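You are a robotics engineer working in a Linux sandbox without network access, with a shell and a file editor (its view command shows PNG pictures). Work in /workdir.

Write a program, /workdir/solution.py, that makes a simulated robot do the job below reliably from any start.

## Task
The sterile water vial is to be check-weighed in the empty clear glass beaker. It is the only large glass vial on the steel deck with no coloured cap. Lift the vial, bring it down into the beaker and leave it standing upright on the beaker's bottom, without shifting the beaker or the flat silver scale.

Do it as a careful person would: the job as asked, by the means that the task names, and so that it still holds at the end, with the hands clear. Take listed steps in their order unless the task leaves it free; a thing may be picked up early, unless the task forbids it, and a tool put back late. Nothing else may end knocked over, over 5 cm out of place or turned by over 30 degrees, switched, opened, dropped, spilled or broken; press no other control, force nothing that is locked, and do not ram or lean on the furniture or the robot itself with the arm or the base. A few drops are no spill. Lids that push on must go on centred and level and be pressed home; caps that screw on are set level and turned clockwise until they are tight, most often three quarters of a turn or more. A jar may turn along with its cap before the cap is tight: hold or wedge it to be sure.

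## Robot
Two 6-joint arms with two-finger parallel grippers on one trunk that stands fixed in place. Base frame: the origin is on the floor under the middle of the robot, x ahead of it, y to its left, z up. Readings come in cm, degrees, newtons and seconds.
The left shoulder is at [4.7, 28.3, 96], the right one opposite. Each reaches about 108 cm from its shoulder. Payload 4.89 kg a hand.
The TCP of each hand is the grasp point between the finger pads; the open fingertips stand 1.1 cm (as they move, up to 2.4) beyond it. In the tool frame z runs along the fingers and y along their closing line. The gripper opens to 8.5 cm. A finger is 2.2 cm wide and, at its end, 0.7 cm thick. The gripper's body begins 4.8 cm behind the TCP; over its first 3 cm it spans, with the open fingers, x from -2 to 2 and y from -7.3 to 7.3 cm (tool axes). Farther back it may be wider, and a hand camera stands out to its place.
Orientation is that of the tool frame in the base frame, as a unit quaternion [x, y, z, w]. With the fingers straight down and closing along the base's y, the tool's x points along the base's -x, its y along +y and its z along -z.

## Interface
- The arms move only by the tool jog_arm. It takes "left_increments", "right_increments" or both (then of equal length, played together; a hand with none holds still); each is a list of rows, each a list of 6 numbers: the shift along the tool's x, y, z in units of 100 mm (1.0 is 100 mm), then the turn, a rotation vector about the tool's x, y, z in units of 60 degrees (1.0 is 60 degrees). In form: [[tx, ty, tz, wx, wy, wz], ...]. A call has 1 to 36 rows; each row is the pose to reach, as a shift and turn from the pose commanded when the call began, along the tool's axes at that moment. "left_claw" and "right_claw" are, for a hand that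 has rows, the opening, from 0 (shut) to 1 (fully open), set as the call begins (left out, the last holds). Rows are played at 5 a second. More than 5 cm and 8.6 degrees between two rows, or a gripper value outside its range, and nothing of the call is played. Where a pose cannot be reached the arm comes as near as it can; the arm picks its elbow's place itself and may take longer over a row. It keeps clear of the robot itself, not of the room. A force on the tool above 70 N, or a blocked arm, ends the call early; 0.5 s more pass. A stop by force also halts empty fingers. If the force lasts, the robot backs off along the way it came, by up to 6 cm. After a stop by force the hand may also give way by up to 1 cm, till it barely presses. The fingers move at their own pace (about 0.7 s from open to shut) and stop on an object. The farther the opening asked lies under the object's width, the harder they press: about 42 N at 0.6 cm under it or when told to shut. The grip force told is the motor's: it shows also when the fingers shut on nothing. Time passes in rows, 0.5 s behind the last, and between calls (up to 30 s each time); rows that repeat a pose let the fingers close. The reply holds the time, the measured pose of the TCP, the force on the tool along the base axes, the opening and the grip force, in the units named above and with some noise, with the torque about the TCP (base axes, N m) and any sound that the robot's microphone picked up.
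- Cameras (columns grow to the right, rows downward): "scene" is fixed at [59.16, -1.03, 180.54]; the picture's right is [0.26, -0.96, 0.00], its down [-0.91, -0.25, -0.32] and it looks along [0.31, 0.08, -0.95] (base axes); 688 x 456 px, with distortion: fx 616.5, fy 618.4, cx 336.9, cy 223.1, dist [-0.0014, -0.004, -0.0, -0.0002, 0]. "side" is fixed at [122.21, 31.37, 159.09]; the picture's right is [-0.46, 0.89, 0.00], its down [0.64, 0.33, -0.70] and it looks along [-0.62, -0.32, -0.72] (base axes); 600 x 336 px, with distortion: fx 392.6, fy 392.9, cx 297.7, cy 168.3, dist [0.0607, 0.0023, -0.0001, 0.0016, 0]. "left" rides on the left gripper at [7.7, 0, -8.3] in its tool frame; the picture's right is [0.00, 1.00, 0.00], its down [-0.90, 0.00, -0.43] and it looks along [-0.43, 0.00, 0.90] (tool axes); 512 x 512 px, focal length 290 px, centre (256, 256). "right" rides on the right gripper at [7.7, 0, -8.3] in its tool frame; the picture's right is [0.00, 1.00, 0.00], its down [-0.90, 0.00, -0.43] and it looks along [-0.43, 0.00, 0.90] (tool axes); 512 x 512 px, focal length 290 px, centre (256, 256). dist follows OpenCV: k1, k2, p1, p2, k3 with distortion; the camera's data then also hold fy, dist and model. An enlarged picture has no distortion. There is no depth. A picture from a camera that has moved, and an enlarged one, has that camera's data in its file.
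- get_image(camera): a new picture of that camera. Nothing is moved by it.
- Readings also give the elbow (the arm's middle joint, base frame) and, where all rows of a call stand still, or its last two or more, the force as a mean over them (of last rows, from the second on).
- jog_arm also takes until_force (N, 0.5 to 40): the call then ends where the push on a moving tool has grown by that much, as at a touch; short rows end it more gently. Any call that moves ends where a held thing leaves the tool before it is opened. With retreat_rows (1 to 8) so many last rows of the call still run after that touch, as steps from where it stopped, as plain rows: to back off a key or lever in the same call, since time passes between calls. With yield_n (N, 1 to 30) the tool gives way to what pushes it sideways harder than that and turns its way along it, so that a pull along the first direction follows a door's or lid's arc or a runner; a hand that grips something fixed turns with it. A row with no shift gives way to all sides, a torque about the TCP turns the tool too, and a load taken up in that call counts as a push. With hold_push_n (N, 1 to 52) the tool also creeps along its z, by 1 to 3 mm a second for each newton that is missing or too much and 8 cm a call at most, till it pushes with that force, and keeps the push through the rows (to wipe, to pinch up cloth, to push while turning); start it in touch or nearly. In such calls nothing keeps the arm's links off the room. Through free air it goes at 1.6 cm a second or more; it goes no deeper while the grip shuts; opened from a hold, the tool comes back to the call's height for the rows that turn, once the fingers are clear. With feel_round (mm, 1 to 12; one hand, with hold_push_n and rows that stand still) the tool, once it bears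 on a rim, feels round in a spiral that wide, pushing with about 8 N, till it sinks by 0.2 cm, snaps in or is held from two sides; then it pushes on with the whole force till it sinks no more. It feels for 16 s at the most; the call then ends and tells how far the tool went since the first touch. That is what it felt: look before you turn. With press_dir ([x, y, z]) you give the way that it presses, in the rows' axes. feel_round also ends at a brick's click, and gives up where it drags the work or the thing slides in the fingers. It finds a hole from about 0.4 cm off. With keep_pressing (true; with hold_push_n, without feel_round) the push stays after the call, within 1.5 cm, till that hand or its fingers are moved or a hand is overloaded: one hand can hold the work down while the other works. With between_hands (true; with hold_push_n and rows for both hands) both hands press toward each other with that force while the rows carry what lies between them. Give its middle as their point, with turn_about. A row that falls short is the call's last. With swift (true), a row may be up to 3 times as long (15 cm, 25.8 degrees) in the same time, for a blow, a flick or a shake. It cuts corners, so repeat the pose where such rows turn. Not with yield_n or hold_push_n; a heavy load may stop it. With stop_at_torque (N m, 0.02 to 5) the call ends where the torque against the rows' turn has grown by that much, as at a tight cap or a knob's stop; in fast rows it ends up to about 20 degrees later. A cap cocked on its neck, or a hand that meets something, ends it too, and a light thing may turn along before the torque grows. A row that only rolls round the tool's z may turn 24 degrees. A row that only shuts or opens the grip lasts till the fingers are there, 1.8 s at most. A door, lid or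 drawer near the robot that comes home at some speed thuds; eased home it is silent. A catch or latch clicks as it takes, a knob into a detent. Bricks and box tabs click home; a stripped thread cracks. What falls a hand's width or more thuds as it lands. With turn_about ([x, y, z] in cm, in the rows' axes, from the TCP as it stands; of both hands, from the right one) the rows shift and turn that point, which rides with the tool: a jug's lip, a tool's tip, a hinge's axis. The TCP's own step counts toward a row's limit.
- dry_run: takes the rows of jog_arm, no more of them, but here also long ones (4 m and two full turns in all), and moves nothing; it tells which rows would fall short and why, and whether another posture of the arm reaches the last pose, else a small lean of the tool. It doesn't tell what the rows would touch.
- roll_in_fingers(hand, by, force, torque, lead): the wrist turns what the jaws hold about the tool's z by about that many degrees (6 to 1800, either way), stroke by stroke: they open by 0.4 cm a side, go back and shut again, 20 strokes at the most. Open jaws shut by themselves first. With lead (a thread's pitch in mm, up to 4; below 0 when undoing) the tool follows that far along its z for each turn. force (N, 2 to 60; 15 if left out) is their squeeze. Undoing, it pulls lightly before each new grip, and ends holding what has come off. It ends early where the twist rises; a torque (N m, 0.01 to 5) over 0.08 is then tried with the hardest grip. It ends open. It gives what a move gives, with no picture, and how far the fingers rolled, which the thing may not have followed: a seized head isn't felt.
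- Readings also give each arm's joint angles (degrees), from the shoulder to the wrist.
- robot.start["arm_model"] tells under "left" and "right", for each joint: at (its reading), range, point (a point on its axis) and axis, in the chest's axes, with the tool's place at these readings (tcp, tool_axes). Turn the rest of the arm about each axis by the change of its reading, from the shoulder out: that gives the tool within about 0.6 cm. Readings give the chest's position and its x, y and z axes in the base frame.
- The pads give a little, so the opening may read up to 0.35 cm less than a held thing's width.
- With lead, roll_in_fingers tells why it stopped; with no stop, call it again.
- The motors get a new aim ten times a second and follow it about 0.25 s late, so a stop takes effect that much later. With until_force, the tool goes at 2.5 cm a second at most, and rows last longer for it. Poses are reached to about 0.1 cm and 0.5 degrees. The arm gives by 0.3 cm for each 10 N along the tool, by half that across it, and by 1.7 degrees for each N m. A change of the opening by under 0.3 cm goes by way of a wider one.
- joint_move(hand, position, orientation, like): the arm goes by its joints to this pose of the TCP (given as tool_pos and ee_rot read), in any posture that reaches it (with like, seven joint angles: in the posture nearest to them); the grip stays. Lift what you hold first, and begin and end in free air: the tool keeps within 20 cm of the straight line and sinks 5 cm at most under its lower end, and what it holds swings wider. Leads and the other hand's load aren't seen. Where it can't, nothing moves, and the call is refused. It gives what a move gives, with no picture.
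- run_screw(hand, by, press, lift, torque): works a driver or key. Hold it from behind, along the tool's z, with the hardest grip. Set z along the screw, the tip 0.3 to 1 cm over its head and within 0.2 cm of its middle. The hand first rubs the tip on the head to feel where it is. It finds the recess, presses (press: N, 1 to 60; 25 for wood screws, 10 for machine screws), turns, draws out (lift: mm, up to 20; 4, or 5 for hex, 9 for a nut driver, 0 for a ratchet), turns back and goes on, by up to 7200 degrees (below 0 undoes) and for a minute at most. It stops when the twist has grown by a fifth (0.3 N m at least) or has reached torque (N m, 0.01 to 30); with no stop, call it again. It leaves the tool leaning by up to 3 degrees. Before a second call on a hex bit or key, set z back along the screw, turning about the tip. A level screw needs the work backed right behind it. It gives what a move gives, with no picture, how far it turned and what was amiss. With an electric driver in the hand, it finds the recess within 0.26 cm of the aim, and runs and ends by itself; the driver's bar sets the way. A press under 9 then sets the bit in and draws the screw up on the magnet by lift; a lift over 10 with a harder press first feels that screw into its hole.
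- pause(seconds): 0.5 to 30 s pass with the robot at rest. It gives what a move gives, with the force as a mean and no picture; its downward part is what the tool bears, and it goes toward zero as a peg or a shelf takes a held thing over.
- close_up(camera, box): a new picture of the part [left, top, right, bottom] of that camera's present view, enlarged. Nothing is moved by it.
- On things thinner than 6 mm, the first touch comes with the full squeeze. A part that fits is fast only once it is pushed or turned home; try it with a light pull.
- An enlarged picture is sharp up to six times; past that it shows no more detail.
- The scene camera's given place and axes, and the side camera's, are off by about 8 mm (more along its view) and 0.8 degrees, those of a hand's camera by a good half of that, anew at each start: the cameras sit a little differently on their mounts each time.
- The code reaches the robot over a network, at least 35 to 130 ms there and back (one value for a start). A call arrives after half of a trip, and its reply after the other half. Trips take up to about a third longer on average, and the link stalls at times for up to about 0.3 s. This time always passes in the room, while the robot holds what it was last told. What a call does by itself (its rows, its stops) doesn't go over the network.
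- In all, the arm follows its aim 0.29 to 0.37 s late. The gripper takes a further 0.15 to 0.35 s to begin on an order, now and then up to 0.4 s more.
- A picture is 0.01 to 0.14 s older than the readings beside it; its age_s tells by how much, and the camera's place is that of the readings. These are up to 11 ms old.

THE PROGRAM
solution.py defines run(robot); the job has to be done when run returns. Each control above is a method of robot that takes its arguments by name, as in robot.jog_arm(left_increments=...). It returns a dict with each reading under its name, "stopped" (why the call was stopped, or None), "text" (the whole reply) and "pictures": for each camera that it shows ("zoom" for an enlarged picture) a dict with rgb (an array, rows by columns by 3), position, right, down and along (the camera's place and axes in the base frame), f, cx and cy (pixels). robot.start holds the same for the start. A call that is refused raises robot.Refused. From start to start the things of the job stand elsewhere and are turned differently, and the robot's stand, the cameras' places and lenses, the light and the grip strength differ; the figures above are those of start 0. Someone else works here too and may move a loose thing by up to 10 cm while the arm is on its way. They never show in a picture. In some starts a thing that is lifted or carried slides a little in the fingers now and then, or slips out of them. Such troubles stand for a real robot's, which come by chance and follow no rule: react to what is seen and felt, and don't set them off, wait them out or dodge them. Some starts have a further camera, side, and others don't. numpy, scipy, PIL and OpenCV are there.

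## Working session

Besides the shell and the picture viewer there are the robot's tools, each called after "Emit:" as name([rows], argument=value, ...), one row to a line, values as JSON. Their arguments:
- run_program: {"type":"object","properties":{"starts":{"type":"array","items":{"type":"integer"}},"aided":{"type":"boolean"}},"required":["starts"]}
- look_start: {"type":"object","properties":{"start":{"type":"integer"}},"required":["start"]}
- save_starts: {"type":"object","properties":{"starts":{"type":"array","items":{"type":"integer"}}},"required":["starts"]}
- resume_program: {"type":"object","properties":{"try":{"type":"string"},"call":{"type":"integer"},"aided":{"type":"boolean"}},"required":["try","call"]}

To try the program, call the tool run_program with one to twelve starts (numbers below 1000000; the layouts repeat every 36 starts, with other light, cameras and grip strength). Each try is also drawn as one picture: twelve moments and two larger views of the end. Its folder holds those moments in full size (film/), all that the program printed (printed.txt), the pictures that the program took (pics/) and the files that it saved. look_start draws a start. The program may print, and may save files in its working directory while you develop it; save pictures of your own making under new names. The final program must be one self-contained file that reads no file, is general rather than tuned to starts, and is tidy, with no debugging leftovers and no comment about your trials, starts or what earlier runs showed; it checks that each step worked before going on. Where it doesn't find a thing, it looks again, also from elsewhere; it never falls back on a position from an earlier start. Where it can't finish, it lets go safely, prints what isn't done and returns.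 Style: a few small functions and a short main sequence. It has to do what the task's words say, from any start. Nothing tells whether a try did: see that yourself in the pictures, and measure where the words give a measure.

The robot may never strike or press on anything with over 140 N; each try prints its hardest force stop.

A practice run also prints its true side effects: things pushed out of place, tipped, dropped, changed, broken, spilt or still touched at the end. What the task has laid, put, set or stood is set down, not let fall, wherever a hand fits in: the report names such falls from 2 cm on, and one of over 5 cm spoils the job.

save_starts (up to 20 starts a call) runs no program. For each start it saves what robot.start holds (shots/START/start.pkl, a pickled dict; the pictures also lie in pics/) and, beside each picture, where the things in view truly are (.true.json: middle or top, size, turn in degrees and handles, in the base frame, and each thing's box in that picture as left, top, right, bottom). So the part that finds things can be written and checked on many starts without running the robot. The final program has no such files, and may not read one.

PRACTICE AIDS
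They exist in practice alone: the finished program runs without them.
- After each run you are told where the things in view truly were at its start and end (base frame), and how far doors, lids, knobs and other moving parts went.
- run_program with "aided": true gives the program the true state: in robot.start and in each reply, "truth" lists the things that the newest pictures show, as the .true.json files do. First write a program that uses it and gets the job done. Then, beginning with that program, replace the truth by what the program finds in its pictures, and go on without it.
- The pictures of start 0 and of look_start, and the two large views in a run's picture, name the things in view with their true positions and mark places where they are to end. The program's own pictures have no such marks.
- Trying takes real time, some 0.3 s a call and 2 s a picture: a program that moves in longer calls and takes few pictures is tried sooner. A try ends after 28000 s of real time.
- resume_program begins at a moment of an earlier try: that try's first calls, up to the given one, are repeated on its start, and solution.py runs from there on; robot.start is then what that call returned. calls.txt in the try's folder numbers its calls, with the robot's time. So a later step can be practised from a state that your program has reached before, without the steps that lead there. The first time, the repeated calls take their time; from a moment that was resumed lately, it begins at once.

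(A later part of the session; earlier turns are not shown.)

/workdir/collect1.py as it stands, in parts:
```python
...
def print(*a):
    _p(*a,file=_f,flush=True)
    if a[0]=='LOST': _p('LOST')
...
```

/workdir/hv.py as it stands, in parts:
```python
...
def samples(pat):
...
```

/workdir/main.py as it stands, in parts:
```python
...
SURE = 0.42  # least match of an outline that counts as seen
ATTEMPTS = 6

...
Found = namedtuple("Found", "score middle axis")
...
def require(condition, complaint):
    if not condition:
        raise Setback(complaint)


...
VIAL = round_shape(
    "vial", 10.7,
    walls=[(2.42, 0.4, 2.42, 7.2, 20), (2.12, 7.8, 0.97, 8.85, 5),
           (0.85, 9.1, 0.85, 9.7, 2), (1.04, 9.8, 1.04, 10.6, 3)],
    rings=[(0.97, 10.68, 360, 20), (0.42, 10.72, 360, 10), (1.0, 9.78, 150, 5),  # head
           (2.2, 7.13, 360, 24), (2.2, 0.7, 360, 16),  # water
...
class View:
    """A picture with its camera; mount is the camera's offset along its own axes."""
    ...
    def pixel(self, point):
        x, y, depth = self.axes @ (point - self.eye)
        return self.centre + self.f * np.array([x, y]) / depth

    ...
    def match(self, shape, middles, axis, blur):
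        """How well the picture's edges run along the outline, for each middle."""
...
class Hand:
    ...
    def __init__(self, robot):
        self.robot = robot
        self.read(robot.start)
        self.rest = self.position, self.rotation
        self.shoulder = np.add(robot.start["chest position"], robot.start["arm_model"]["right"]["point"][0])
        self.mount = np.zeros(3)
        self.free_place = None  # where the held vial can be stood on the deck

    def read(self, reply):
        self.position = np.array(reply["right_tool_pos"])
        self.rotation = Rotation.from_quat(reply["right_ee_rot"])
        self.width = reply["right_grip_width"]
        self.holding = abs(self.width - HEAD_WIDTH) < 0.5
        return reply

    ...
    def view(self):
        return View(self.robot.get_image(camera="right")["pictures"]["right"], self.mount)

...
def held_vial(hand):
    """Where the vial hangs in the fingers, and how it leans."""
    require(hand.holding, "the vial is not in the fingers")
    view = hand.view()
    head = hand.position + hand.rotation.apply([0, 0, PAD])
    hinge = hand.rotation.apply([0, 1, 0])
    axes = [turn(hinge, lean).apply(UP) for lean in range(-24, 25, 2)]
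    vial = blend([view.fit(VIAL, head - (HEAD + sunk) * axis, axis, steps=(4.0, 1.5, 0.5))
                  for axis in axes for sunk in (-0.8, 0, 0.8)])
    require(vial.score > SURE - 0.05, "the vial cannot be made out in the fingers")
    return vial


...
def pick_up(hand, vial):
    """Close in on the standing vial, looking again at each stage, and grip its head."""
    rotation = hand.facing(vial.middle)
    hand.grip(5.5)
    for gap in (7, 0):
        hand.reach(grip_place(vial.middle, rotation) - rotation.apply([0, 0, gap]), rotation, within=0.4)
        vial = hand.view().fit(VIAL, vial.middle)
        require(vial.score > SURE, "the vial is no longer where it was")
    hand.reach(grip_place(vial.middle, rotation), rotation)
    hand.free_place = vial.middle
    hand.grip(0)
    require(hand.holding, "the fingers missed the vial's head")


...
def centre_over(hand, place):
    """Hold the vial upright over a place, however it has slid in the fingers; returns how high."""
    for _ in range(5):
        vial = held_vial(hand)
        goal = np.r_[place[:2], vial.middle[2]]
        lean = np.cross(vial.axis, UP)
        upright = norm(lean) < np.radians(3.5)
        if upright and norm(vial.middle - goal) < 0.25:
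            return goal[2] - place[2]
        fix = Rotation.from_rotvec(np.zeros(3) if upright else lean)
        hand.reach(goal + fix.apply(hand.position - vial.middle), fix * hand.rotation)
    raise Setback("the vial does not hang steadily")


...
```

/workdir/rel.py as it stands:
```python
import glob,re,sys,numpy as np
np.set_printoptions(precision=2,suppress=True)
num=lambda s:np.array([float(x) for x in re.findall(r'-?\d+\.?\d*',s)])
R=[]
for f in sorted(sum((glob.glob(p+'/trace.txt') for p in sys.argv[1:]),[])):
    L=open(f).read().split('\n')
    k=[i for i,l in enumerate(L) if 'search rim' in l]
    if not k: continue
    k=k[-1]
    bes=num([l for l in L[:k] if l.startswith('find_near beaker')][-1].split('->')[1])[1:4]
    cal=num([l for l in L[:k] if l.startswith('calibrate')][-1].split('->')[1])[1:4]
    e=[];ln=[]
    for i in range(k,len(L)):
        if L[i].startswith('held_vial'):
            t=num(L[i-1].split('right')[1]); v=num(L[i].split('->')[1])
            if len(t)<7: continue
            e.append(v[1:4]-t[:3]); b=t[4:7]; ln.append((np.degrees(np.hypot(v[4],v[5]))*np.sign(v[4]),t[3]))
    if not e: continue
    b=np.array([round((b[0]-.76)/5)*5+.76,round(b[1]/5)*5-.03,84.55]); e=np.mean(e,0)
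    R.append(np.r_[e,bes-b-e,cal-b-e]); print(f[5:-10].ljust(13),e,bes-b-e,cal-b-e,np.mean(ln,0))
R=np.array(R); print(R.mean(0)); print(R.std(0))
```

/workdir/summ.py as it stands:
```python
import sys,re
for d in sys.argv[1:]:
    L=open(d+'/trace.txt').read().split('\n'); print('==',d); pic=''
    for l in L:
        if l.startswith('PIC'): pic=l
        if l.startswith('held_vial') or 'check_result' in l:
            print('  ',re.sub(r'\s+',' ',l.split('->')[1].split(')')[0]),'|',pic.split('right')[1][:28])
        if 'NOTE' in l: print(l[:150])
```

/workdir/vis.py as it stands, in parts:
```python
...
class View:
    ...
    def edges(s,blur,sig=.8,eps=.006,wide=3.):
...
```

Emit:
run_program(starts=[76,44,81,46,91,75,53,47], aided=true)

```text
start 76: the program ran to its end; ended at 104 s after 71 calls; force stops 0; side effects: none; picture: runs/011_start76/film.png
truly, at the start (base frame, cm): sterile water vial middle [91.6, -7.8, 83.3], turned 63.0 degrees; lab beaker middle [90.8, 10.2, 84.5], turned -90.0 degrees
truly, at the end (base frame, cm): sterile water vial middle [91.0, 10.0, 85.5], turned 72.0 degrees; lab beaker middle [90.8, 10.2, 84.5], turned -90.0 degrees
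truly, parts that move: bench scale tare button slides from 0 (shut) to 2 (open) mm: -0 at the start, -0 to -0 on the way, -0 at the end; left mixer button slides from 0 (shut) to 4 (open) mm: -0 at the start, -0 to -0 on the way, -0 at the end; right mixer button slides from 0 (shut) to 4 (open) mm: -0 at the start, -0 to -0 on the way, -0 at the end; cell power switch turns from -22 (shut) to 22 (open) degrees: 22 at the start, 22 to 22 on the way, 22 at the end; carousel index button slides from 0 (shut) to 4 (open) mm: -0 at the start, -0 to -0 on the way, -0 at the end; plunger of the small tray syringe slides from 0 (shut) to 59 (open) mm: -0 at the start, -0 to -0 on the way, -0 at the end; ultraviolet start button slides from 0 (shut) to 4 (open) mm: -0 at the start, -0 to -0 on the way, -0 at the end
twice 0
The vial stands upright in the beaker.
The vial stands upright in the beaker.

start 44: the program ran to its end; ended at 100 s after 67 calls; force stops 0; side effects: none; picture: runs/011_start44/film.png
truly, at the start (base frame, cm): sterile water vial middle [87.9, -11.4, 83.3], turned -175.0 degrees; lab beaker middle [85.8, 10.2, 84.5], turned -90.0 degrees
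truly, at the end (base frame, cm): sterile water vial middle [85.9, 9.8, 85.5], turned -163.0 degrees; lab beaker middle [85.8, 10.2, 84.5], turned -90.0 degrees
truly, parts that move: bench scale tare button slides from 0 (shut) to 2 (open) mm: -0 at the start, -0 to -0 on the way, -0 at the end; left mixer button slides from 0 (shut) to 4 (open) mm: -0 at the start, -0 to -0 on the way, -0 at the end; right mixer button slides from 0 (shut) to 4 (open) mm: -0 at the start, -0 to -0 on the way, -0 at the end; cell power switch turns from -22 (shut) to 22 (open) degrees: 22 at the start, 22 to 22 on the way, 22 at the end; carousel index button slides from 0 (shut) to 4 (open) mm: -0 at the start, -0 to -0 on the way, -0 at the end; sharps bin shutter slides from -114 (shut) to 0 (open) mm: -0 at the start, -0 to -0 on the way, -0 at the end; ultraviolet start button slides from 0 (shut) to 4 (open) mm: -0 at the start, -0 to -0 on the way, -0 at the end; label print button slides from 0 (shut) to 4 (open) mm: -0 at the start, -0 to -0 on the way, -0 at the end
twice 0
The vial stands upright in the beaker.
The vial stands upright in the beaker.

start 81: the program ran to its end; ended at 112 s after 71 calls; force stops 0; side effects: none; picture: runs/011_start81/film.png
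truly, at the start (base frame, cm): sterile water vial middle [84.0, -23.5, 83.3], turned -163.0 degrees; lab beaker middle [95.8, 15.2, 84.5], turned -90.0 degrees
truly, at the end (base frame, cm): sterile water vial middle [95.7, 14.6, 85.5], turned -143.0 degrees; lab beaker middle [95.8, 15.2, 84.5], turned -90.0 degrees
truly, parts that move: bench scale tare button slides from 0 (shut) to 2 (open) mm: -0 at the start, -0 to -0 on the way, -0 at the end; left mixer button slides from 0 (shut) to 4 (open) mm: -0 at the start, -0 to -0 on the way, -0 at the end; right mixer button slides from 0 (shut) to 4 (open) mm: -0 at the start, -0 to -0 on the way, -0 at the end; cell power switch turns from -22 (shut) to 22 (open) degrees: 22 at the start, 22 to 22 on the way, 22 at the end; carousel index button slides from 0 (shut) to 4 (open) mm: -0 at the start, -0 to -0 on the way, -0 at the end; ultraviolet start button slides from 0 (shut) to 4 (open) mm: -0 at the start, -0 to -0 on the way, -0 at the end; label print button slides from 0 (shut) to 4 (open) mm: -0 at the start, -0 to -0 on the way, -0 at the end; right cell drawer slides from 0 (shut) to 360 (open) mm: 0 at the start, 0 to 0 on the way, 0 at the end
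vial (9.5, 2)
Setback: the vial is no longer where it was
The vial stands upright in the beaker.

start 46: the program ran to its end; ended at 112 s after 74 calls; force stops 0; side effects: none; picture: runs/011_start46/film.png
truly, at the start (base frame, cm): sterile water vial middle [92.7, -18.3, 83.3], turned 154.0 degrees; lab beaker middle [95.8, 15.2, 84.5], turned -90.0 degrees
truly, at the end (base frame, cm): sterile water vial middle [95.8, 14.8, 85.5], turned 172.0 degrees; lab beaker middle [95.8, 15.2, 84.5], turned -90.0 degrees
truly, parts that move: bench scale tare button slides from 0 (shut) to 2 (open) mm: -0 at the start, -0 to -0 on the way, -0 at the end; left mixer button slides from 0 (shut) to 4 (open) mm: -0 at the start, -0 to -0 on the way, -0 at the end; right mixer button slides from 0 (shut) to 4 (open) mm: -0 at the start, -0 to -0 on the way, -0 at the end; cell power switch turns from -22 (shut) to 22 (open) degrees: 22 at the start, 22 to 22 on the way, 22 at the end; carousel index button slides from 0 (shut) to 4 (open) mm: -0 at the start, -0 to -0 on the way, -0 at the end; ultraviolet start button slides from 0 (shut) to 4 (open) mm: -0 at the start, -0 to -0 on the way, -0 at the end; label print button slides from 0 (shut) to 4 (open) mm: -0 at the start, -0 to -0 on the way, -0 at the end; mix time dial turns from -60 (shut) to 60 (open) degrees: -60 at the start, -60 to -60 on the way, -60 at the end
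vial (1, 2.5)
Setback: the vial is no longer where it was
The vial stands upright in the beaker.

start 91: the program ran to its end; ended at 132 s after 90 calls; force stops 0; side effects: none; picture: runs/011_start91/film.png
truly, at the start (base frame, cm): sterile water vial middle [89.1, -22.8, 83.3], turned -156.0 degrees; lab beaker middle [90.8, 10.2, 84.5], turned -90.0 degrees
truly, at the end (base frame, cm): sterile water vial middle [90.7, 9.6, 85.5], turned -137.0 degrees; lab beaker middle [90.8, 10.2, 84.5], turned -90.0 degrees
truly, parts that move: bench scale tare button slides from 0 (shut) to 2 (open) mm: -0 at the start, -0 to -0 on the way, -0 at the end; left mixer button slides from 0 (shut) to 4 (open) mm: -0 at the start, -0 to -0 on the way, -0 at the end; right mixer button slides from 0 (shut) to 4 (open) mm: -0 at the start, -0 to -0 on the way, -0 at the end; cell power switch turns from -22 (shut) to 22 (open) degrees: 22 at the start, 22 to 22 on the way, 22 at the end; carousel index button slides from 0 (shut) to 4 (open) mm: -0 at the start, -0 to -0 on the way, -0 at the end; ultraviolet start button slides from 0 (shut) to 4 (open) mm: -0 at the start, -0 to -0 on the way, -0 at the end; label print button slides from 0 (shut) to 4 (open) mm: -0 at the start, -0 to -0 on the way, -0 at the end; mix time dial turns from -60 (shut) to 60 (open) degrees: -60 at the start, -60 to -60 on the way, -60 at the end
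beaker (3, 9)
Setback: the beaker is no longer where it was
The vial stands upright in the beaker.

start 75: the program ran to its end; ended at 79 s after 55 calls; force stops 0; side effects: none; picture: runs/011_start75/film.png
truly, at the start (base frame, cm): sterile water vial middle [82.0, -30.2, 83.3], turned 2.0 degrees; lab beaker middle [90.8, 10.2, 84.5], turned -90.0 degrees
truly, at the end (base frame, cm): sterile water vial middle [90.2, 9.8, 85.5], turned 25.0 degrees; lab beaker middle [90.8, 10.1, 84.5], turned -90.0 degrees
truly, parts that move: bench scale tare button slides from 0 (shut) to 2 (open) mm: -0 at the start, -0 to -0 on the way, -0 at the end; left mixer button slides from 0 (shut) to 4 (open) mm: -0 at the start, -0 to -0 on the way, -0 at the end; right mixer button slides from 0 (shut) to 4 (open) mm: -0 at the start, -0 to -0 on the way, -0 at the end; cell power switch turns from -22 (shut) to 22 (open) degrees: 22 at the start, 22 to 22 on the way, 22 at the end; carousel index button slides from 0 (shut) to 4 (open) mm: -0 at the start, -0 to -0 on the way, -0 at the end; ultraviolet start button slides from 0 (shut) to 4 (open) mm: -0 at the start, -0 to -0 on the way, -0 at the end; label print button slides from 0 (shut) to 4 (open) mm: -0 at the start, -0 to -0 on the way, -0 at the end; right cell drawer slides from 0 (shut) to 360 (open) mm: 0 at the start, 0 to 0 on the way, 0 at the end
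beaker (-4, -7)
The vial stands upright in the beaker.

start 53: the program ran to its end; ended at 79 s after 47 calls; force stops 0; side effects: none; picture: runs/011_start53/film.png
truly, at the start (base frame, cm): sterile water vial middle [84.8, -39.1, 83.3], turned 75.0 degrees; lab beaker middle [85.8, 10.2, 84.5], turned -90.0 degrees
truly, at the end (base frame, cm): sterile water vial middle [85.9, 9.9, 85.5], turned 106.0 degrees; lab beaker middle [85.8, 10.2, 84.5], turned -90.0 degrees
truly, parts that move: bench scale tare button slides from 0 (shut) to 2 (open) mm: -0 at the start, -0 to -0 on the way, -0 at the end; left mixer button slides from 0 (shut) to 4 (open) mm: -0 at the start, -0 to -0 on the way, -0 at the end; right mixer button slides from 0 (shut) to 4 (open) mm: -0 at the start, -0 to -0 on the way, -0 at the end; cell power switch turns from -22 (shut) to 22 (open) degrees: 22 at the start, 22 to 22 on the way, 22 at the end; carousel index button slides from 0 (shut) to 4 (open) mm: -0 at the start, -0 to -0 on the way, -0 at the end; ultraviolet start button slides from 0 (shut) to 4 (open) mm: -0 at the start, -0 to -0 on the way, -0 at the end; label print button slides from 0 (shut) to 4 (open) mm: -0 at the start, -0 to -0 on the way, -0 at the end; mix time dial turns from -60 (shut) to 60 (open) degrees: -60 at the start, -60 to -60 on the way, -60 at the end
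scan 0
The vial stands upright in the beaker.

start 47: the program ran to its end; ended at 68 s after 43 calls; force stops 0; side effects: none; picture: runs/011_start47/film.png
truly, at the start (base frame, cm): sterile water vial middle [101.1, -8.4, 83.3], turned -54.0 degrees; lab beaker middle [95.8, 10.2, 84.5], turned -90.0 degrees
truly, at the end (base frame, cm): sterile water vial middle [96.0, 10.0, 85.5], turned -47.0 degrees; lab beaker middle [95.8, 10.2, 84.5], turned -90.0 degrees
truly, parts that move: bench scale tare button slides from 0 (shut) to 2 (open) mm: -0 at the start, -0 to -0 on the way, -0 at the end; sharps bin shutter slides from -114 (shut) to 0 (open) mm: -0 at the start, -0 to -0 on the way, -0 at the end; left mixer button slides from 0 (shut) to 4 (open) mm: -0 at the start, -0 to -0 on the way, -0 at the end; right mixer button slides from 0 (shut) to 4 (open) mm: -0 at the start, -0 to -0 on the way, -0 at the end; cell power switch turns from -22 (shut) to 22 (open) degrees: 22 at the start, 22 to 22 on the way, 22 at the end; carousel index button slides from 0 (shut) to 4 (open) mm: -0 at the start, -0 to -0 on the way, -0 at the end; ultraviolet start button slides from 0 (shut) to 4 (open) mm: -0 at the start, -0 to -0 on the way, -0 at the end; plunger of the small tray syringe slides from 0 (shut) to 59 (open) mm: -0 at the start, -0 to -0 on the way, -0 at the end
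scan 0
The vial stands upright in the beaker.
```

```bash
cd /workdir && python3 rel.py 'runs/011*'; python3 inhand.py 'runs/011*'; for s in 75 81 91; do grep -E '^bring_over' runs/011_start$s/trace.txt | sed 's/.*->//'; python3 summ.py runs/011_start$s | tail -8; done; for s in 76 44; do sed -n '/AGAIN/,$p' runs/011_start$s/trace.txt | grep -E 'spot|find_near' | cut -c1-100; done; for s in 53 47; do grep -E 'find_near' runs/011_start$s/trace.txt | grep -v reach| cut -c1-100; done;  grep -h 'pick_up fit' runs/011_start{81,46}/trace.txt | cut -c1-100
```

```text
011_start44   [-0.37 -0.34  0.57] [ 0.07 -0.13  0.03] [ 0.4   0.16 -0.12] [-1.07  0.  ]
011_start46   [-0.18 -0.21 -0.03] [ 0.14 -0.14  0.16] [-0.02 -0.02  0.14] [-1.09  0.  ]
011_start47   [-0.44 -0.38  0.44] [ 0.02 -0.    0.15] [ 0.34  0.23 -0.01] [-2.07  1.  ]
011_start53   [-0.15 -0.08  0.  ] [0.14 0.01 0.25] [0.08 0.08 0.06] [-1.66  0.  ]
011_start75   [-0.01 -0.08  0.  ] [ 0.09 -0.02  0.07] [-0.   -0.03  0.01] [-0.56  1.33]
011_start76   [-0.42 -0.24  0.42] [ 0.21  0.   -0.05] [0.36 0.15 0.09] [-2.28  1.  ]
011_start81   [-0.16  0.08  0.02] [ 0.08 -0.23  0.16] [ 0.05 -0.08  0.03] [-2.02  0.83]
011_start91   [0.08 0.16 0.11] [-0.13 -0.38  0.07] [-0.08 -0.18  0.01] [-1.44  0.  ]
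[-0.2  -0.14  0.19  0.08 -0.11  0.1   0.14  0.04  0.03]
[0.18 0.18 0.23 0.09 0.13 0.09 0.18 0.13 0.07]
011_start44  | (0.3 1.5 0 w2.08)
011_start46  | (-0.1 0.8 0 w2.01)
011_start47  | (0.1 1.4 0 w2.06)
011_start53  | (0.0 0.8 0 w2.04)
011_start75  | (0.3 0.7 0 w2.04)
011_start76  | (0.2 1.3 0 w2.03)
011_start81  | (0.2 0.8 0 w2.03)
011_start91  | (0.2 0.9 0 w2.02) | (0.2 0.9 0 w2.03)
 F(0.90 [90.84  9.87 84.62] ) 1.6s
    F(0.69 [86.37 -4.74 96.66] [-0.02 -0.01 1. ] |  ([86.4, -4.7, 96.7], 0) ([9
    F(0.73 [90.76 9.89 96.78] [-0.02 -0.01 1. ] |  ([90.8, 10.0, 96.8], 0) ([9
    F(0.72 [90.79 9.9 93.29] [-0.02 -0.01 1. ] |  ([90.8, 10.0, 93.3], 0) ([9
    F(0.61 [90.87 9.94 89.76] [-0.02 -0.01 1. ] |  ([90.9, 10.0, 89.8], 0) ([9
    F(0.55 [90.99 9.99 86.72] [-0.06 -0.04 1. ] |  ([90.9, 10.0, 86.7], 0) ([9
    F(0.55 [90.63 9.84 86.73] [0.03 0.02 1. ] |  ([90.7, 10.0, 86.7], 4) ([9
    F(0.55 [90.62 9.83 85.72] [0.04 0.02 1. ] |  ([90.6, 9.9, 85.7], 4) ([90
    F(0.57 [90.08 9.59 85.71]  |  ([90.2, 9.8, 85.5], 0) ([90
 F(0.92 [95.69 14.82 84.72] ) 1.5s
    F(0.62 [91.27 0.5 96.56] [-0.02 -0.02 1. ] |  ([91.5, 0.4, 96.6], 1) ([95
    F(0.68 [95.75 14.79 96.89] [-0.02 -0.01 1. ] |  ([96.0, 14.8, 96.9], 1) ([9
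    F(0.68 [95.75 14.66 93.41] [-0.02 -0.01 1. ] |  ([96.0, 14.6, 93.4], 1) ([9
    F(0.57 [95.82 14.77 89.78] [-0.03 -0.02 1. ] |  ([96.0, 14.7, 89.8], 1) ([9
    F(0.54 [96.07 14.95 86.79] [-0.05 -0.03 1. ] |  ([96.1, 14.8, 86.7], 1) ([9
    F(0.53 [95.64 14.86 86.84] [-0.04 -0.03 1. ] |  ([95.7, 14.7, 86.8], 1) ([9
    F(0.53 [95.54 14.64 85.58] [-0.02 -0.01 1. ] |  ([95.7, 14.6, 85.6], 0) ([9
    F(0.55 [95.42 14.49 85.71]  |  ([95.7, 14.6, 85.5], 0) ([9
 F(0.80 [90.71  9.75 84.73] ) 1.6s
    F(0.54 [93.85 -1.99 83.48] [-0.02 -0.01 1. ] |  ([93.7, -2.1, 83.4], 0) ([9
    F(0.60 [86.73 -4.22 96.7 ] [-0.01 -0.01 1. ] |  ([86.7, -4.3, 96.6], 0) ([9
    F(0.64 [90.75 9.77 96.81] [-0.02 -0.01 1. ] |  ([90.7, 9.6, 96.7], 0) ([90
    F(0.61 [90.87 9.65 93.28] [-0.02 -0.01 1. ] |  ([90.8, 9.5, 93.2], 0) ([90
    F(0.56 [90.74 9.78 89.84] [-0.02 -0.01 1. ] |  ([90.7, 9.6, 89.7], 0) ([90
    F(0.50 [90.87 9.68 86.78] [-0.02 -0.01 1. ] |  ([90.8, 9.5, 86.6], 0) ([90
    F(0.48 [90.86 9.73 85.66] [-0.03 -0.02 1. ] |  ([90.7, 9.6, 85.6], 0) ([90
    F(0.54 [90.5 9.51 85.78]  |  ([90.7, 9.6, 85.5], 0) ([90
   spot capped beaker F(0.64 [91.47  9.83 83.68] ) -> False
find_near beaker [91.06  9.35 84.25]  -> F(0.57 [91.02 10.49 84.18] ) 
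find_near beaker [91.02 10.49 84.18] {'reach': 3} -> F(0.67 [90.68 10.01 83.89] ) 
find_near beaker [91.02 10.49 84.18] {'reach': 3} -> F(0.49 [91.03 10.46 84.3 ] ) 
find_near beaker [91.02 10.49 84.18] {'reach': 3} -> F(0.73 [91.27 10.33 84.3 ] ) 
   spot capped vial F(0.65 [111.47  -0.19  84.14] ) -> True
   spot capped vial F(0.67 [110.45  -6.91  84.18] ) -> True
   spot capped vial F(0.66 [111.1    6.4   84.44] ) -> True
   spot capped vial F(0.55 [91.1   9.38 86.08] ) -> False
find_near vial [92.04 10.17 83.35]  -> F(0.48 [90.61  9.79 86.17] ) 
   spot capped beaker F(0.63 [87.04  7.98 83.84] ) -> False
find_near beaker [86.92  7.79 84.25]  -> F(0.57 [86.42 10.45 84.09] ) 
find_near beaker [86.42 10.45 84.09] {'reach': 3} -> F(0.66 [85.87 10.34 83.82] ) 
find_near beaker [86.42 10.45 84.09] {'reach': 3} -> F(0.52 [86.5  10.51 84.34] ) 
find_near beaker [86.42 10.45 84.09] {'reach': 3} -> F(0.73 [86.46  9.94 84.04] ) 
   spot capped vial F(0.62 [105.83   4.35  85.73] ) -> True
   spot capped vial F(0.57 [106.17  -2.34  85.44] ) -> True
   spot capped vial F(0.58 [104.59  -8.96  86.33] ) -> True
   spot capped vial F(0.53 [86.55  7.72 85.97] ) -> False
find_near vial [87.62  8.08 83.35]  -> F(0.57 [85.48  9.47 86.27] ) 
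find_near beaker [90.   10.   84.25]  -> F(0.73 [85.97 10.05 84.39] ) 
find_near vial [90.   10.   83.35]  -> F(0.00 None None) 
find_near vial [90.   -8.   83.35]  -> F(0.37 [99.87 -8.33 86.14] ) 
find_near vial [ 90.   -26.    83.35]  -> F(0.62 [ 84.74 -38.83  83.55] ) 
find_near beaker [85.69  9.97 84.61]  -> F(0.81 [85.75  9.9  84.8 ] ) 
find_near beaker [90.   10.   84.25]  -> F(0.81 [95.77  9.68 84.63] ) 
find_near vial [90.   10.   83.35]  -> F(0.53 [100.48  -8.11  84.71] ) 
find_near beaker [95.66  9.82 84.98]  -> F(0.81 [95.34  9.59 85.14] ) 
   pick_up fit vial [ 93.86 -21.36  82.89] -> F(0.23 [ 90.91 -22.8   84.09] )
   pick_up fit vial [ 84.39 -23.32  82.9 ] -> F(0.63 [ 83.71 -23.46  83.43] )
   pick_up fit vial [ 83.71 -23.46  83.43] -> F(0.51 [ 83.98 -23.34  83.41] )
   pick_up fit vial [ 93.88 -15.86  83.05] -> F(0.19 [ 91.85 -16.16  83.  ] )
   pick_up fit vial [ 92.72 -18.4   83.23] -> F(0.64 [ 92.51 -18.42  83.35] )
   pick_up fit vial [ 92.51 -18.42  83.35] -> F(0.55 [ 92.53 -18.47  83.33] )
```

```bash
cd /workdir && sed -e "s/    cal=num.*/    cal=num(L[k].split('->')[1])[1:4]; cal=(cal+bes)\/2/" rel.py > rel2.py && python3 rel2.py 'runs/01*' | tail -2; sed -e "s/    cal=num.*/    cal=num(L[k].split('->')[1])[1:4]/" rel.py > rel3.py && python3 rel3.py 'runs/01*' | tail -2
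cat > hv4.py <<'E'
from hv import *
from multiprocessing import Pool
def work(d):
    cv2.setNumThreads(1); res=[]
    for _,out in samples(d):
        ref=None
        for o in out:
            if o is None: ref=None; continue
            k,p,m,T,F=o; V=View(p,m)
            x,y=V.pixel(F.middle).astype(int)
            loc=(V.axes@(F.middle-V.eye),V.axes@F.axis); tl=V.axes@(T['centre']-V.eye)
            if ref is not None:
                a,b=(v.edges[0][y-100:y+100,x-50:x+50].ravel() for v in(V,ref[0]))
                s=V.match(VIAL,(V.eye+ref[1][0]@V.axes)[None],ref[1][1]@V.axes,.7)[0]
                res.append((norm(tl-ref[2]),a@b/norm(a)/norm(b),F.score-s,norm(loc[0]-ref[1][0]),np.degrees(norm(loc[1]-ref[1][1])),norm(loc[0]-ref[1][0]+5*(loc[1]-ref[1][1]))))
            if ref is None or norm(tl-ref[2])>.2: ref=(V,loc,tl)
    return res
with Pool() as P: R=np.array(sum(P.map(work,glob.glob('runs/00[89]*')+glob.glob('runs/01*')),[]))
m=R[:,0]>.2; print((~m).sum(),np.percentile(R[~m],[0,5,50,95,100],axis=0)); print(R[m])
E
python3 hv4.py
```

```text
[-0.2  -0.15  0.17  0.11 -0.07  0.13  0.16  0.04  0.13]
[0.17 0.14 0.21 0.09 0.11 0.1  0.08 0.08 0.1 ]
[-0.2  -0.15  0.17  0.11 -0.07  0.13  0.22  0.15  0.13]
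[0.17 0.14 0.21 0.09 0.11 0.1  0.11 0.07 0.1 ]
147 [[ 0.01  0.21 -0.03  0.    0.    0.  ]
 [ 0.03  0.37 -0.01  0.01  0.01  0.01]
 [ 0.07  0.66  0.01  0.04  0.2   0.05]
 [ 0.12  0.87  0.07  0.28  2.09  0.27]
 [ 0.14  0.93  0.15  0.47  5.98  0.98]]
[[0.58 0.36 0.38 0.6  5.95 0.24]
 [0.33 0.27 0.43 0.32 2.05 0.32]
 [0.3  0.23 0.23 0.15 5.78 0.53]
 [0.28 0.31 0.29 0.39 2.06 0.23]
 [0.65 0.21 0.32 0.48 8.34 0.32]
 [0.35 0.27 0.21 0.4  1.5  0.28]
 [0.55 0.18 0.26 0.3  7.76 0.44]
 [0.24 0.4  0.23 0.25 0.02 0.25]
 [0.3  0.13 0.38 0.24 2.05 0.3 ]]
```

```bash
cd /workdir && for k in 'pick_up fit' 'check_result fit' '^held_vial' 'search rim' '^find vial' '^find beaker' ; do echo -n "$k: "; grep -h "$k" runs/00[5-9]*/trace.txt runs/01*/trace.txt | sed 's/.*-> \[\?F(//' | cut -c1-4 | sort | head -8 | tr '\n' ' '; echo; done; echo -n "spot uncapped vial: "; grep -h 'spot capped vial.*False' runs/00[5-9]*/trace.txt runs/01*/trace.txt | sed 's/.*F(//' | cut -c1-4 | sort | head -12 | tr '\n' ' '
python3 - <<'E'
s=open('main.py').read()
def rep(a,b):
    global s
    assert s.count(a)==1,a
    s=s.replace(a,b)
rep('''    require(vial.score > SURE - 0.05, "the vial cannot be made out in the fingers")
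    return vial
''','''    require(vial.score > LIKELY, "the vial cannot be made out in the fingers")
    if hand.hold is not None:  # the clear first sighting counts until the vial is seen to slide
        offset, axis = hand.rotation.apply(hand.hold)
        if view.match(VIAL, [hand.position + offset], axis, 0.7)[0] > vial.score - 0.15:
            return Found(vial.score, hand.position + offset, axis)
    hand.hold = hand.rotation.inv().apply([vial.middle - hand.position, vial.axis])
    return vial
''')
rep("        self.free_place = None","        self.hold = None  # the held vial's middle and axis in the tool frame\n        self.free_place = None")
rep("ATTEMPTS = 6","LIKELY = 0.36  # the same, where the thing is expected to be\nATTEMPTS = 6")
rep('require(vial.score > SURE, "the vial is no longer','require(vial.score > LIKELY, "the vial is no longer')
rep("norm(vial.middle - goal) < 0.25","norm(vial.middle - goal) < 0.2")
open('main.py','w').write(s)
E
cat main.py trace_tail.py > solution.py
```

```text
pick_up fit: 0.19 0.23 0.50 0.51 0.51 0.53 0.53 0.53 
check_result fit: 0.51 0.53 0.53 0.53 0.54 0.54 0.54 0.54 
^held_vial: 0.48 0.48 0.49 0.50 0.50 0.50 0.50 0.52 
search rim: 0.06 0.06 0.16 0.27 0.30 0.33 0.35 0.35 
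^find vial: 0.47 0.48 0.49 0.53 0.57 0.59 0.60 0.60 
^find beaker: 0.57 0.57 0.73 0.76 0.78 0.79 0.81 0.81 
spot uncapped vial: 0.53 0.53 0.54 0.55 0.57 0.59 0.59 0.59 0.59 0.59 0.62 0.62 
```

Emit:
run_program(starts=[37,38,75,72,77,79,87,84,86,90,112,124], aided=true)

```text
start 37: the program ran to its end; ended at 70 s after 49 calls; force stops 0; side effects: none; picture: runs/012_start37/film.png
truly, at the start (base frame, cm): sterile water vial middle [95.8, -29.3, 83.3], turned 31.0 degrees; lab beaker middle [90.8, 10.2, 84.5], turned -90.0 degrees
truly, at the end (base frame, cm): sterile water vial middle [90.8, 10.0, 85.5], turned 54.0 degrees; lab beaker middle [90.8, 10.2, 84.5], turned -90.0 degrees
truly, parts that move: bench scale tare button slides from 0 (shut) to 2 (open) mm: -0 at the start, -0 to -0 on the way, -0 at the end; left mixer button slides from 0 (shut) to 4 (open) mm: -0 at the start, -0 to -0 on the way, -0 at the end; right mixer button slides from 0 (shut) to 4 (open) mm: -0 at the start, -0 to -0 on the way, -0 at the end; cell power switch turns from -22 (shut) to 22 (open) degrees: 22 at the start, 22 to 22 on the way, 22 at the end; carousel index button slides from 0 (shut) to 4 (open) mm: -0 at the start, -0 to -0 on the way, -0 at the end; ultraviolet start button slides from 0 (shut) to 4 (open) mm: -0 at the start, -0 to -0 on the way, -0 at the end; label print button slides from 0 (shut) to 4 (open) mm: -0 at the start, -0 to -0 on the way, -0 at the end; mix time dial turns from -60 (shut) to 60 (open) degrees: -60 at the start, -60 to -60 on the way, -60 at the end
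The vial stands upright in the beaker.

start 38: the program ran to its end; ended at 71 s after 50 calls; force stops 0; side effects: none; picture: runs/012_start38/film.png
truly, at the start (base frame, cm): sterile water vial middle [80.9, -27.8, 83.3], turned 89.0 degrees; lab beaker middle [90.8, 15.2, 84.5], turned -90.0 degrees
truly, at the end (base frame, cm): sterile water vial middle [90.9, 14.9, 85.5], turned 112.0 degrees; lab beaker middle [90.8, 15.2, 84.5], turned -90.0 degrees
truly, parts that move: bench scale tare button slides from 0 (shut) to 2 (open) mm: -0 at the start, -0 to -0 on the way, -0 at the end; left mixer button slides from 0 (shut) to 4 (open) mm: -0 at the start, -0 to -0 on the way, -0 at the end; right mixer button slides from 0 (shut) to 4 (open) mm: -0 at the start, -0 to -0 on the way, -0 at the end; cell power switch turns from -22 (shut) to 22 (open) degrees: 22 at the start, 22 to 22 on the way, 22 at the end; carousel index button slides from 0 (shut) to 4 (open) mm: -0 at the start, -0 to -0 on the way, -0 at the end; label print button slides from 0 (shut) to 4 (open) mm: -0 at the start, -0 to -0 on the way, -0 at the end; ultraviolet start button slides from 0 (shut) to 4 (open) mm: -0 at the start, -0 to -0 on the way, -0 at the end; right cell drawer slides from 0 (shut) to 360 (open) mm: 0 at the start, 0 to 0 on the way, 0 at the end
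The vial stands upright in the beaker.

start 75: the program ran to its end; ended at 79 s after 53 calls; force stops 0; side effects: none; picture: runs/012_start75/film.png
truly, at the start (base frame, cm): sterile water vial middle [82.0, -30.2, 83.3], turned 2.0 degrees; lab beaker middle [90.8, 10.2, 84.5], turned -90.0 degrees
truly, at the end (base frame, cm): sterile water vial middle [90.8, 10.0, 85.5], turned 25.0 degrees; lab beaker middle [90.8, 10.2, 84.5], turned -90.0 degrees
truly, parts that move: bench scale tare button slides from 0 (shut) to 2 (open) mm: -0 at the start, -0 to -0 on the way, -0 at the end; left mixer button slides from 0 (shut) to 4 (open) mm: -0 at the start, -0 to -0 on the way, -0 at the end; right mixer button slides from 0 (shut) to 4 (open) mm: -0 at the start, -0 to -0 on the way, -0 at the end; cell power switch turns from -22 (shut) to 22 (open) degrees: 22 at the start, 22 to 22 on the way, 22 at the end; carousel index button slides from 0 (shut) to 4 (open) mm: -0 at the start, -0 to -0 on the way, -0 at the end; ultraviolet start button slides from 0 (shut) to 4 (open) mm: -0 at the start, -0 to -0 on the way, -0 at the end; label print button slides from 0 (shut) to 4 (open) mm: -0 at the start, -0 to -0 on the way, -0 at the end; right cell drawer slides from 0 (shut) to 360 (open) mm: 0 at the start, 0 to 0 on the way, 0 at the end
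The vial stands upright in the beaker.

start 72: the program ran to its end; ended at 75 s after 50 calls; force stops 0; side effects: none; picture: runs/012_start72/film.png
truly, at the start (base frame, cm): sterile water vial middle [95.1, -7.9, 83.3], turned -21.0 degrees; lab beaker middle [90.8, 15.2, 84.5], turned -90.0 degrees; sharps bin middle [90.8, 49.9, 99.0], turned -90.0 degrees; sharps bin shutter middle [93.4, 49.9, 119.8], slid to -0.0 (shut -11.4, open 0.0)
truly, at the end (base frame, cm): sterile water vial middle [90.8, 14.9, 85.5], turned -8.0 degrees; lab beaker middle [90.8, 15.1, 84.5], turned -90.0 degrees; sharps bin middle [90.8, 49.9, 99.0], turned -90.0 degrees; sharps bin shutter middle [93.4, 49.9, 119.8], slid to -0.0 (shut -11.4, open 0.0)
truly, parts that move: sharps bin shutter slides from -114 (shut) to 0 (open) mm: -0 at the start, -0 to -0 on the way, -0 at the end; bench scale tare button slides from 0 (shut) to 2 (open) mm: -0 at the start, -0 to -0 on the way, -0 at the end; left mixer button slides from 0 (shut) to 4 (open) mm: -0 at the start, -0 to -0 on the way, -0 at the end; right mixer button slides from 0 (shut) to 4 (open) mm: -0 at the start, -0 to -0 on the way, -0 at the end; cell power switch turns from -22 (shut) to 22 (open) degrees: 22 at the start, 22 to 22 on the way, 22 at the end; carousel index button slides from 0 (shut) to 4 (open) mm: -0 at the start, -0 to -0 on the way, -0 at the end; ultraviolet start button slides from 0 (shut) to 4 (open) mm: -0 at the start, -0 to -0 on the way, -0 at the end; label print button slides from 0 (shut) to 4 (open) mm: -0 at the start, -0 to -0 on the way, -0 at the end
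The vial stands upright in the beaker.

start 77: the program ran to its end; ended at 68 s after 46 calls; force stops 0; side effects: none; picture: runs/012_start77/film.png
truly, at the start (base frame, cm): sterile water vial middle [80.5, -18.9, 83.3], turned 18.0 degrees; lab beaker middle [85.8, 10.2, 84.5], turned -90.0 degrees
truly, at the end (base frame, cm): sterile water vial middle [85.9, 10.0, 85.5], turned 34.0 degrees; lab beaker middle [85.8, 10.2, 84.5], turned -90.0 degrees
truly, parts that move: bench scale tare button slides from 0 (shut) to 2 (open) mm: -0 at the start, -0 to -0 on the way, -0 at the end; left mixer button slides from 0 (shut) to 4 (open) mm: -0 at the start, -0 to -0 on the way, -0 at the end; right mixer button slides from 0 (shut) to 4 (open) mm: -0 at the start, -0 to -0 on the way, -0 at the end; cell power switch turns from -22 (shut) to 22 (open) degrees: 22 at the start, 22 to 22 on the way, 22 at the end; plunger of the small tray syringe slides from 0 (shut) to 59 (open) mm: -0 at the start, -0 to -0 on the way, -0 at the end; carousel index button slides from 0 (shut) to 4 (open) mm: -0 at the start, -0 to -0 on the way, -0 at the end; ultraviolet start button slides from 0 (shut) to 4 (open) mm: -0 at the start, -0 to -0 on the way, -0 at the end; label print button slides from 0 (shut) to 4 (open) mm: -0 at the start, -0 to -0 on the way, -0 at the end
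The vial stands upright in the beaker.

start 79: the program ran to its end; ended at 131 s after 89 calls; force stops 0; side effects: none; picture: runs/012_start79/film.png
truly, at the start (base frame, cm): sterile water vial middle [84.3, -30.8, 83.3], turned 87.0 degrees; lab beaker middle [90.8, 10.2, 84.5], turned -90.0 degrees
truly, at the end (base frame, cm): sterile water vial middle [90.5, 9.8, 85.5], turned 112.0 degrees; lab beaker middle [90.8, 10.2, 84.5], turned -90.0 degrees
truly, parts that move: bench scale tare button slides from 0 (shut) to 2 (open) mm: -0 at the start, -0 to -0 on the way, -0 at the end; left mixer button slides from 0 (shut) to 4 (open) mm: -0 at the start, -0 to -0 on the way, -0 at the end; right mixer button slides from 0 (shut) to 4 (open) mm: -0 at the start, -0 to -0 on the way, -0 at the end; cell power switch turns from -22 (shut) to 22 (open) degrees: 22 at the start, 22 to 22 on the way, 22 at the end; carousel index button slides from 0 (shut) to 4 (open) mm: -0 at the start, -0 to -0 on the way, -0 at the end; plunger of the small tray syringe slides from 0 (shut) to 59 (open) mm: -0 at the start, -0 to -0 on the way, -0 at the end; ultraviolet start button slides from 0 (shut) to 4 (open) mm: -0 at the start, -0 to -0 on the way, -0 at the end; label print button slides from 0 (shut) to 4 (open) mm: -0 at the start, -0 to -0 on the way, -0 at the end
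Setback: the views of the beaker disagree
Setback: stopped in row 1 (right hand): the held thing left the tool; the commanded pose is now the measured one
The vial stands upright in the beaker.

start 87: the program ran to its end; ended at 72 s after 49 calls; force stops 0; side effects: none; picture: runs/012_start87/film.png
truly, at the start (base frame, cm): sterile water vial middle [90.9, -9.3, 83.3], turned 38.0 degrees; lab beaker middle [85.8, 10.2, 84.5], turned -90.0 degrees; bench scale tare button middle [75.4, 4.5, 79.9], slid to -0.0 (shut 0.0, open 0.2); sharps bin middle [85.8, 44.9, 99.0], turned -90.0 degrees
truly, at the end (base frame, cm): sterile water vial middle [85.9, 10.0, 85.5], turned 49.0 degrees; lab beaker middle [85.8, 10.2, 84.5], turned -90.0 degrees; bench scale tare button middle [75.4, 4.5, 79.9], slid to -0.0 (shut 0.0, open 0.2); sharps bin middle [85.8, 44.9, 99.0], turned -90.0 degrees
truly, parts that move: bench scale tare button slides from 0 (shut) to 2 (open) mm: -0 at the start, -0 to -0 on the way, -0 at the end; left mixer button slides from 0 (shut) to 4 (open) mm: -0 at the start, -0 to -0 on the way, -0 at the end; right mixer button slides from 0 (shut) to 4 (open) mm: -0 at the start, -0 to -0 on the way, -0 at the end; cell power switch turns from -22 (shut) to 22 (open) degrees: 22 at the start, 22 to 22 on the way, 22 at the end; carousel index button slides from 0 (shut) to 4 (open) mm: -0 at the start, -0 to -0 on the way, -0 at the end; plunger of the small tray syringe slides from 0 (shut) to 59 (open) mm: -0 at the start, -0 to -0 on the way, -0 at the end; ultraviolet start button slides from 0 (shut) to 4 (open) mm: -0 at the start, -0 to -0 on the way, -0 at the end; label print button slides from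 0 (shut) to 4 (open) mm: -0 at the start, -0 to -0 on the way, -0 at the end
The vial stands upright in the beaker.

start 84: the program ran to its end; ended at 76 s after 52 calls; force stops 0; side effects: none; picture: runs/012_start84/film.png
truly, at the start (base frame, cm): sterile water vial middle [92.9, -18.6, 83.3], turned 64.0 degrees; lab beaker middle [90.8, 15.2, 84.5], turned -90.0 degrees; bench scale tare button middle [80.4, 9.5, 79.9], slid to -0.0 (shut 0.0, open 0.2)
truly, at the end (base frame, cm): sterile water vial middle [90.7, 14.9, 85.5], turned 82.0 degrees; lab beaker middle [90.9, 15.1, 84.5], turned -90.0 degrees; bench scale tare button middle [80.4, 9.5, 79.9], slid to -0.0 (shut 0.0, open 0.2)
truly, parts that move: bench scale tare button slides from 0 (shut) to 2 (open) mm: -0 at the start, -0 to -0 on the way, -0 at the end; left mixer button slides from 0 (shut) to 4 (open) mm: -0 at the start, -0 to -0 on the way, -0 at the end; right mixer button slides from 0 (shut) to 4 (open) mm: -0 at the start, -0 to -0 on the way, -0 at the end; cell power switch turns from -22 (shut) to 22 (open) degrees: 22 at the start, 22 to 22 on the way, 22 at the end; plunger of the small tray syringe slides from 0 (shut) to 59 (open) mm: -0 at the start, -0 to -0 on the way, -0 at the end; carousel index button slides from 0 (shut) to 4 (open) mm: -0 at the start, -0 to -0 on the way, -0 at the end; ultraviolet start button slides from 0 (shut) to 4 (open) mm: -0 at the start, -0 to -0 on the way, -0 at the end; label print button slides from 0 (shut) to 4 (open) mm: -0 at the start, -0 to -0 on the way, -0 at the end
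The vial stands upright in the beaker.

start 86: the program ran to its end; ended at 74 s after 49 calls; force stops 0; side effects: none; picture: runs/012_start86/film.png
truly, at the start (base frame, cm): sterile water vial middle [90.0, -22.5, 83.3], turned -44.0 degrees; lab beaker middle [90.8, 10.2, 84.5], turned -90.0 degrees
truly, at the end (base frame, cm): sterile water vial middle [90.7, 9.7, 85.5], turned -26.0 degrees; lab beaker middle [90.8, 10.2, 84.5], turned -90.0 degrees
truly, parts that move: bench scale tare button slides from 0 (shut) to 2 (open) mm: -0 at the start, -0 to -0 on the way, -0 at the end; left mixer button slides from 0 (shut) to 4 (open) mm: -0 at the start, -0 to -0 on the way, -0 at the end; right mixer button slides from 0 (shut) to 4 (open) mm: -0 at the start, -0 to -0 on the way, -0 at the end; cell power switch turns from -22 (shut) to 22 (open) degrees: 22 at the start, 22 to 22 on the way, 22 at the end; plunger of the small tray syringe slides from 0 (shut) to 59 (open) mm: -0 at the start, -0 to -0 on the way, -0 at the end; carousel index button slides from 0 (shut) to 4 (open) mm: -0 at the start, -0 to -0 on the way, -0 at the end; ultraviolet start button slides from 0 (shut) to 4 (open) mm: -0 at the start, -0 to -0 on the way, -0 at the end; label print button slides from 0 (shut) to 4 (open) mm: -0 at the start, -0 to -0 on the way, -0 at the end
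The vial stands upright in the beaker.

start 90: the program ran to its end; ended at 71 s after 48 calls; force stops 0; side effects: none; picture: runs/012_start90/film.png
truly, at the start (base frame, cm): sterile water vial middle [74.5, -1.2, 83.3], turned 56.0 degrees; lab beaker middle [85.8, 15.2, 84.5], turned -90.0 degrees; sharps bin middle [85.8, 49.9, 99.0], turned -90.0 degrees
truly, at the end (base frame, cm): sterile water vial middle [85.8, 14.7, 85.5], turned 62.0 degrees; lab beaker middle [85.8, 15.2, 84.5], turned -90.0 degrees; sharps bin middle [85.8, 49.9, 99.0], turned -90.0 degrees
truly, parts that move: bench scale tare button slides from 0 (shut) to 2 (open) mm: -0 at the start, -0 to -0 on the way, -0 at the end; left mixer button slides from 0 (shut) to 4 (open) mm: -0 at the start, -0 to -0 on the way, -0 at the end; right mixer button slides from 0 (shut) to 4 (open) mm: -0 at the start, -0 to -0 on the way, -0 at the end; cell power switch turns from -22 (shut) to 22 (open) degrees: 22 at the start, 22 to 22 on the way, 22 at the end; carousel index button slides from 0 (shut) to 4 (open) mm: -0 at the start, -0 to -0 on the way, -0 at the end; ultraviolet start button slides from 0 (shut) to 4 (open) mm: -0 at the start, -0 to -0 on the way, -0 at the end; plunger of the small tray syringe slides from 0 (shut) to 59 (open) mm: -0 at the start, -0 to -0 on the way, -0 at the end
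The vial stands upright in the beaker.

start 112: the program ran to its end; ended at 72 s after 47 calls; force stops 0; side effects: none; picture: runs/012_start112/film.png
truly, at the start (base frame, cm): sterile water vial middle [91.6, -7.8, 83.3], turned 63.0 degrees; lab beaker middle [90.8, 10.2, 84.5], turned -90.0 degrees
truly, at the end (base frame, cm): sterile water vial middle [90.9, 9.9, 85.5], turned 72.0 degrees; lab beaker middle [90.8, 10.2, 84.5], turned -90.0 degrees
truly, parts that move: bench scale tare button slides from 0 (shut) to 2 (open) mm: -0 at the start, -0 to -0 on the way, -0 at the end; left mixer button slides from 0 (shut) to 4 (open) mm: -0 at the start, -0 to -0 on the way, -0 at the end; right mixer button slides from 0 (shut) to 4 (open) mm: -0 at the start, -0 to -0 on the way, -0 at the end; cell power switch turns from -22 (shut) to 22 (open) degrees: 22 at the start, 22 to 22 on the way, 22 at the end; plunger of the small tray syringe slides from 0 (shut) to 59 (open) mm: -0 at the start, -0 to -0 on the way, -0 at the end; carousel index button slides from 0 (shut) to 4 (open) mm: -0 at the start, -0 to -0 on the way, -0 at the end; ultraviolet start button slides from 0 (shut) to 4 (open) mm: -0 at the start, -0 to -0 on the way, -0 at the end
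The vial stands upright in the beaker.

start 124: the program ran to its end; ended at 124 s after 80 calls; force stops 0; side effects: none; picture: runs/012_start124/film.png
truly, at the start (base frame, cm): sterile water vial middle [99.2, -34.8, 83.3], turned -174.0 degrees; lab beaker middle [90.8, 10.2, 84.5], turned -90.0 degrees
truly, at the end (base frame, cm): sterile water vial middle [90.7, 10.0, 85.5], turned -141.0 degrees; lab beaker middle [90.8, 10.2, 84.5], turned -90.0 degrees
truly, parts that move: bench scale tare button slides from 0 (shut) to 2 (open) mm: -0 at the start, -0 to -0 on the way, -0 at the end; left mixer button slides from 0 (shut) to 4 (open) mm: -0 at the start, -0 to -0 on the way, -0 at the end; right mixer button slides from 0 (shut) to 4 (open) mm: -0 at the start, -0 to -0 on the way, -0 at the end; cell power switch turns from -22 (shut) to 22 (open) degrees: 22 at the start, 22 to 22 on the way, 22 at the end; carousel index button slides from 0 (shut) to 4 (open) mm: -0 at the start, -0 to -0 on the way, -0 at the end; plunger of the small tray syringe slides from 0 (shut) to 59 (open) mm: -0 at the start, -0 to -0 on the way, -0 at the end; label print button slides from 0 (shut) to 4 (open) mm: -0 at the start, -0 to -0 on the way, -0 at the end; ultraviolet start button slides from 0 (shut) to 4 (open) mm: -0 at the start, -0 to -0 on the way, -0 at the end
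Setback: stopped in row 11 (right hand): the held thing left the tool; the commanded pose is now the measured one
The vial stands upright in the beaker.
```

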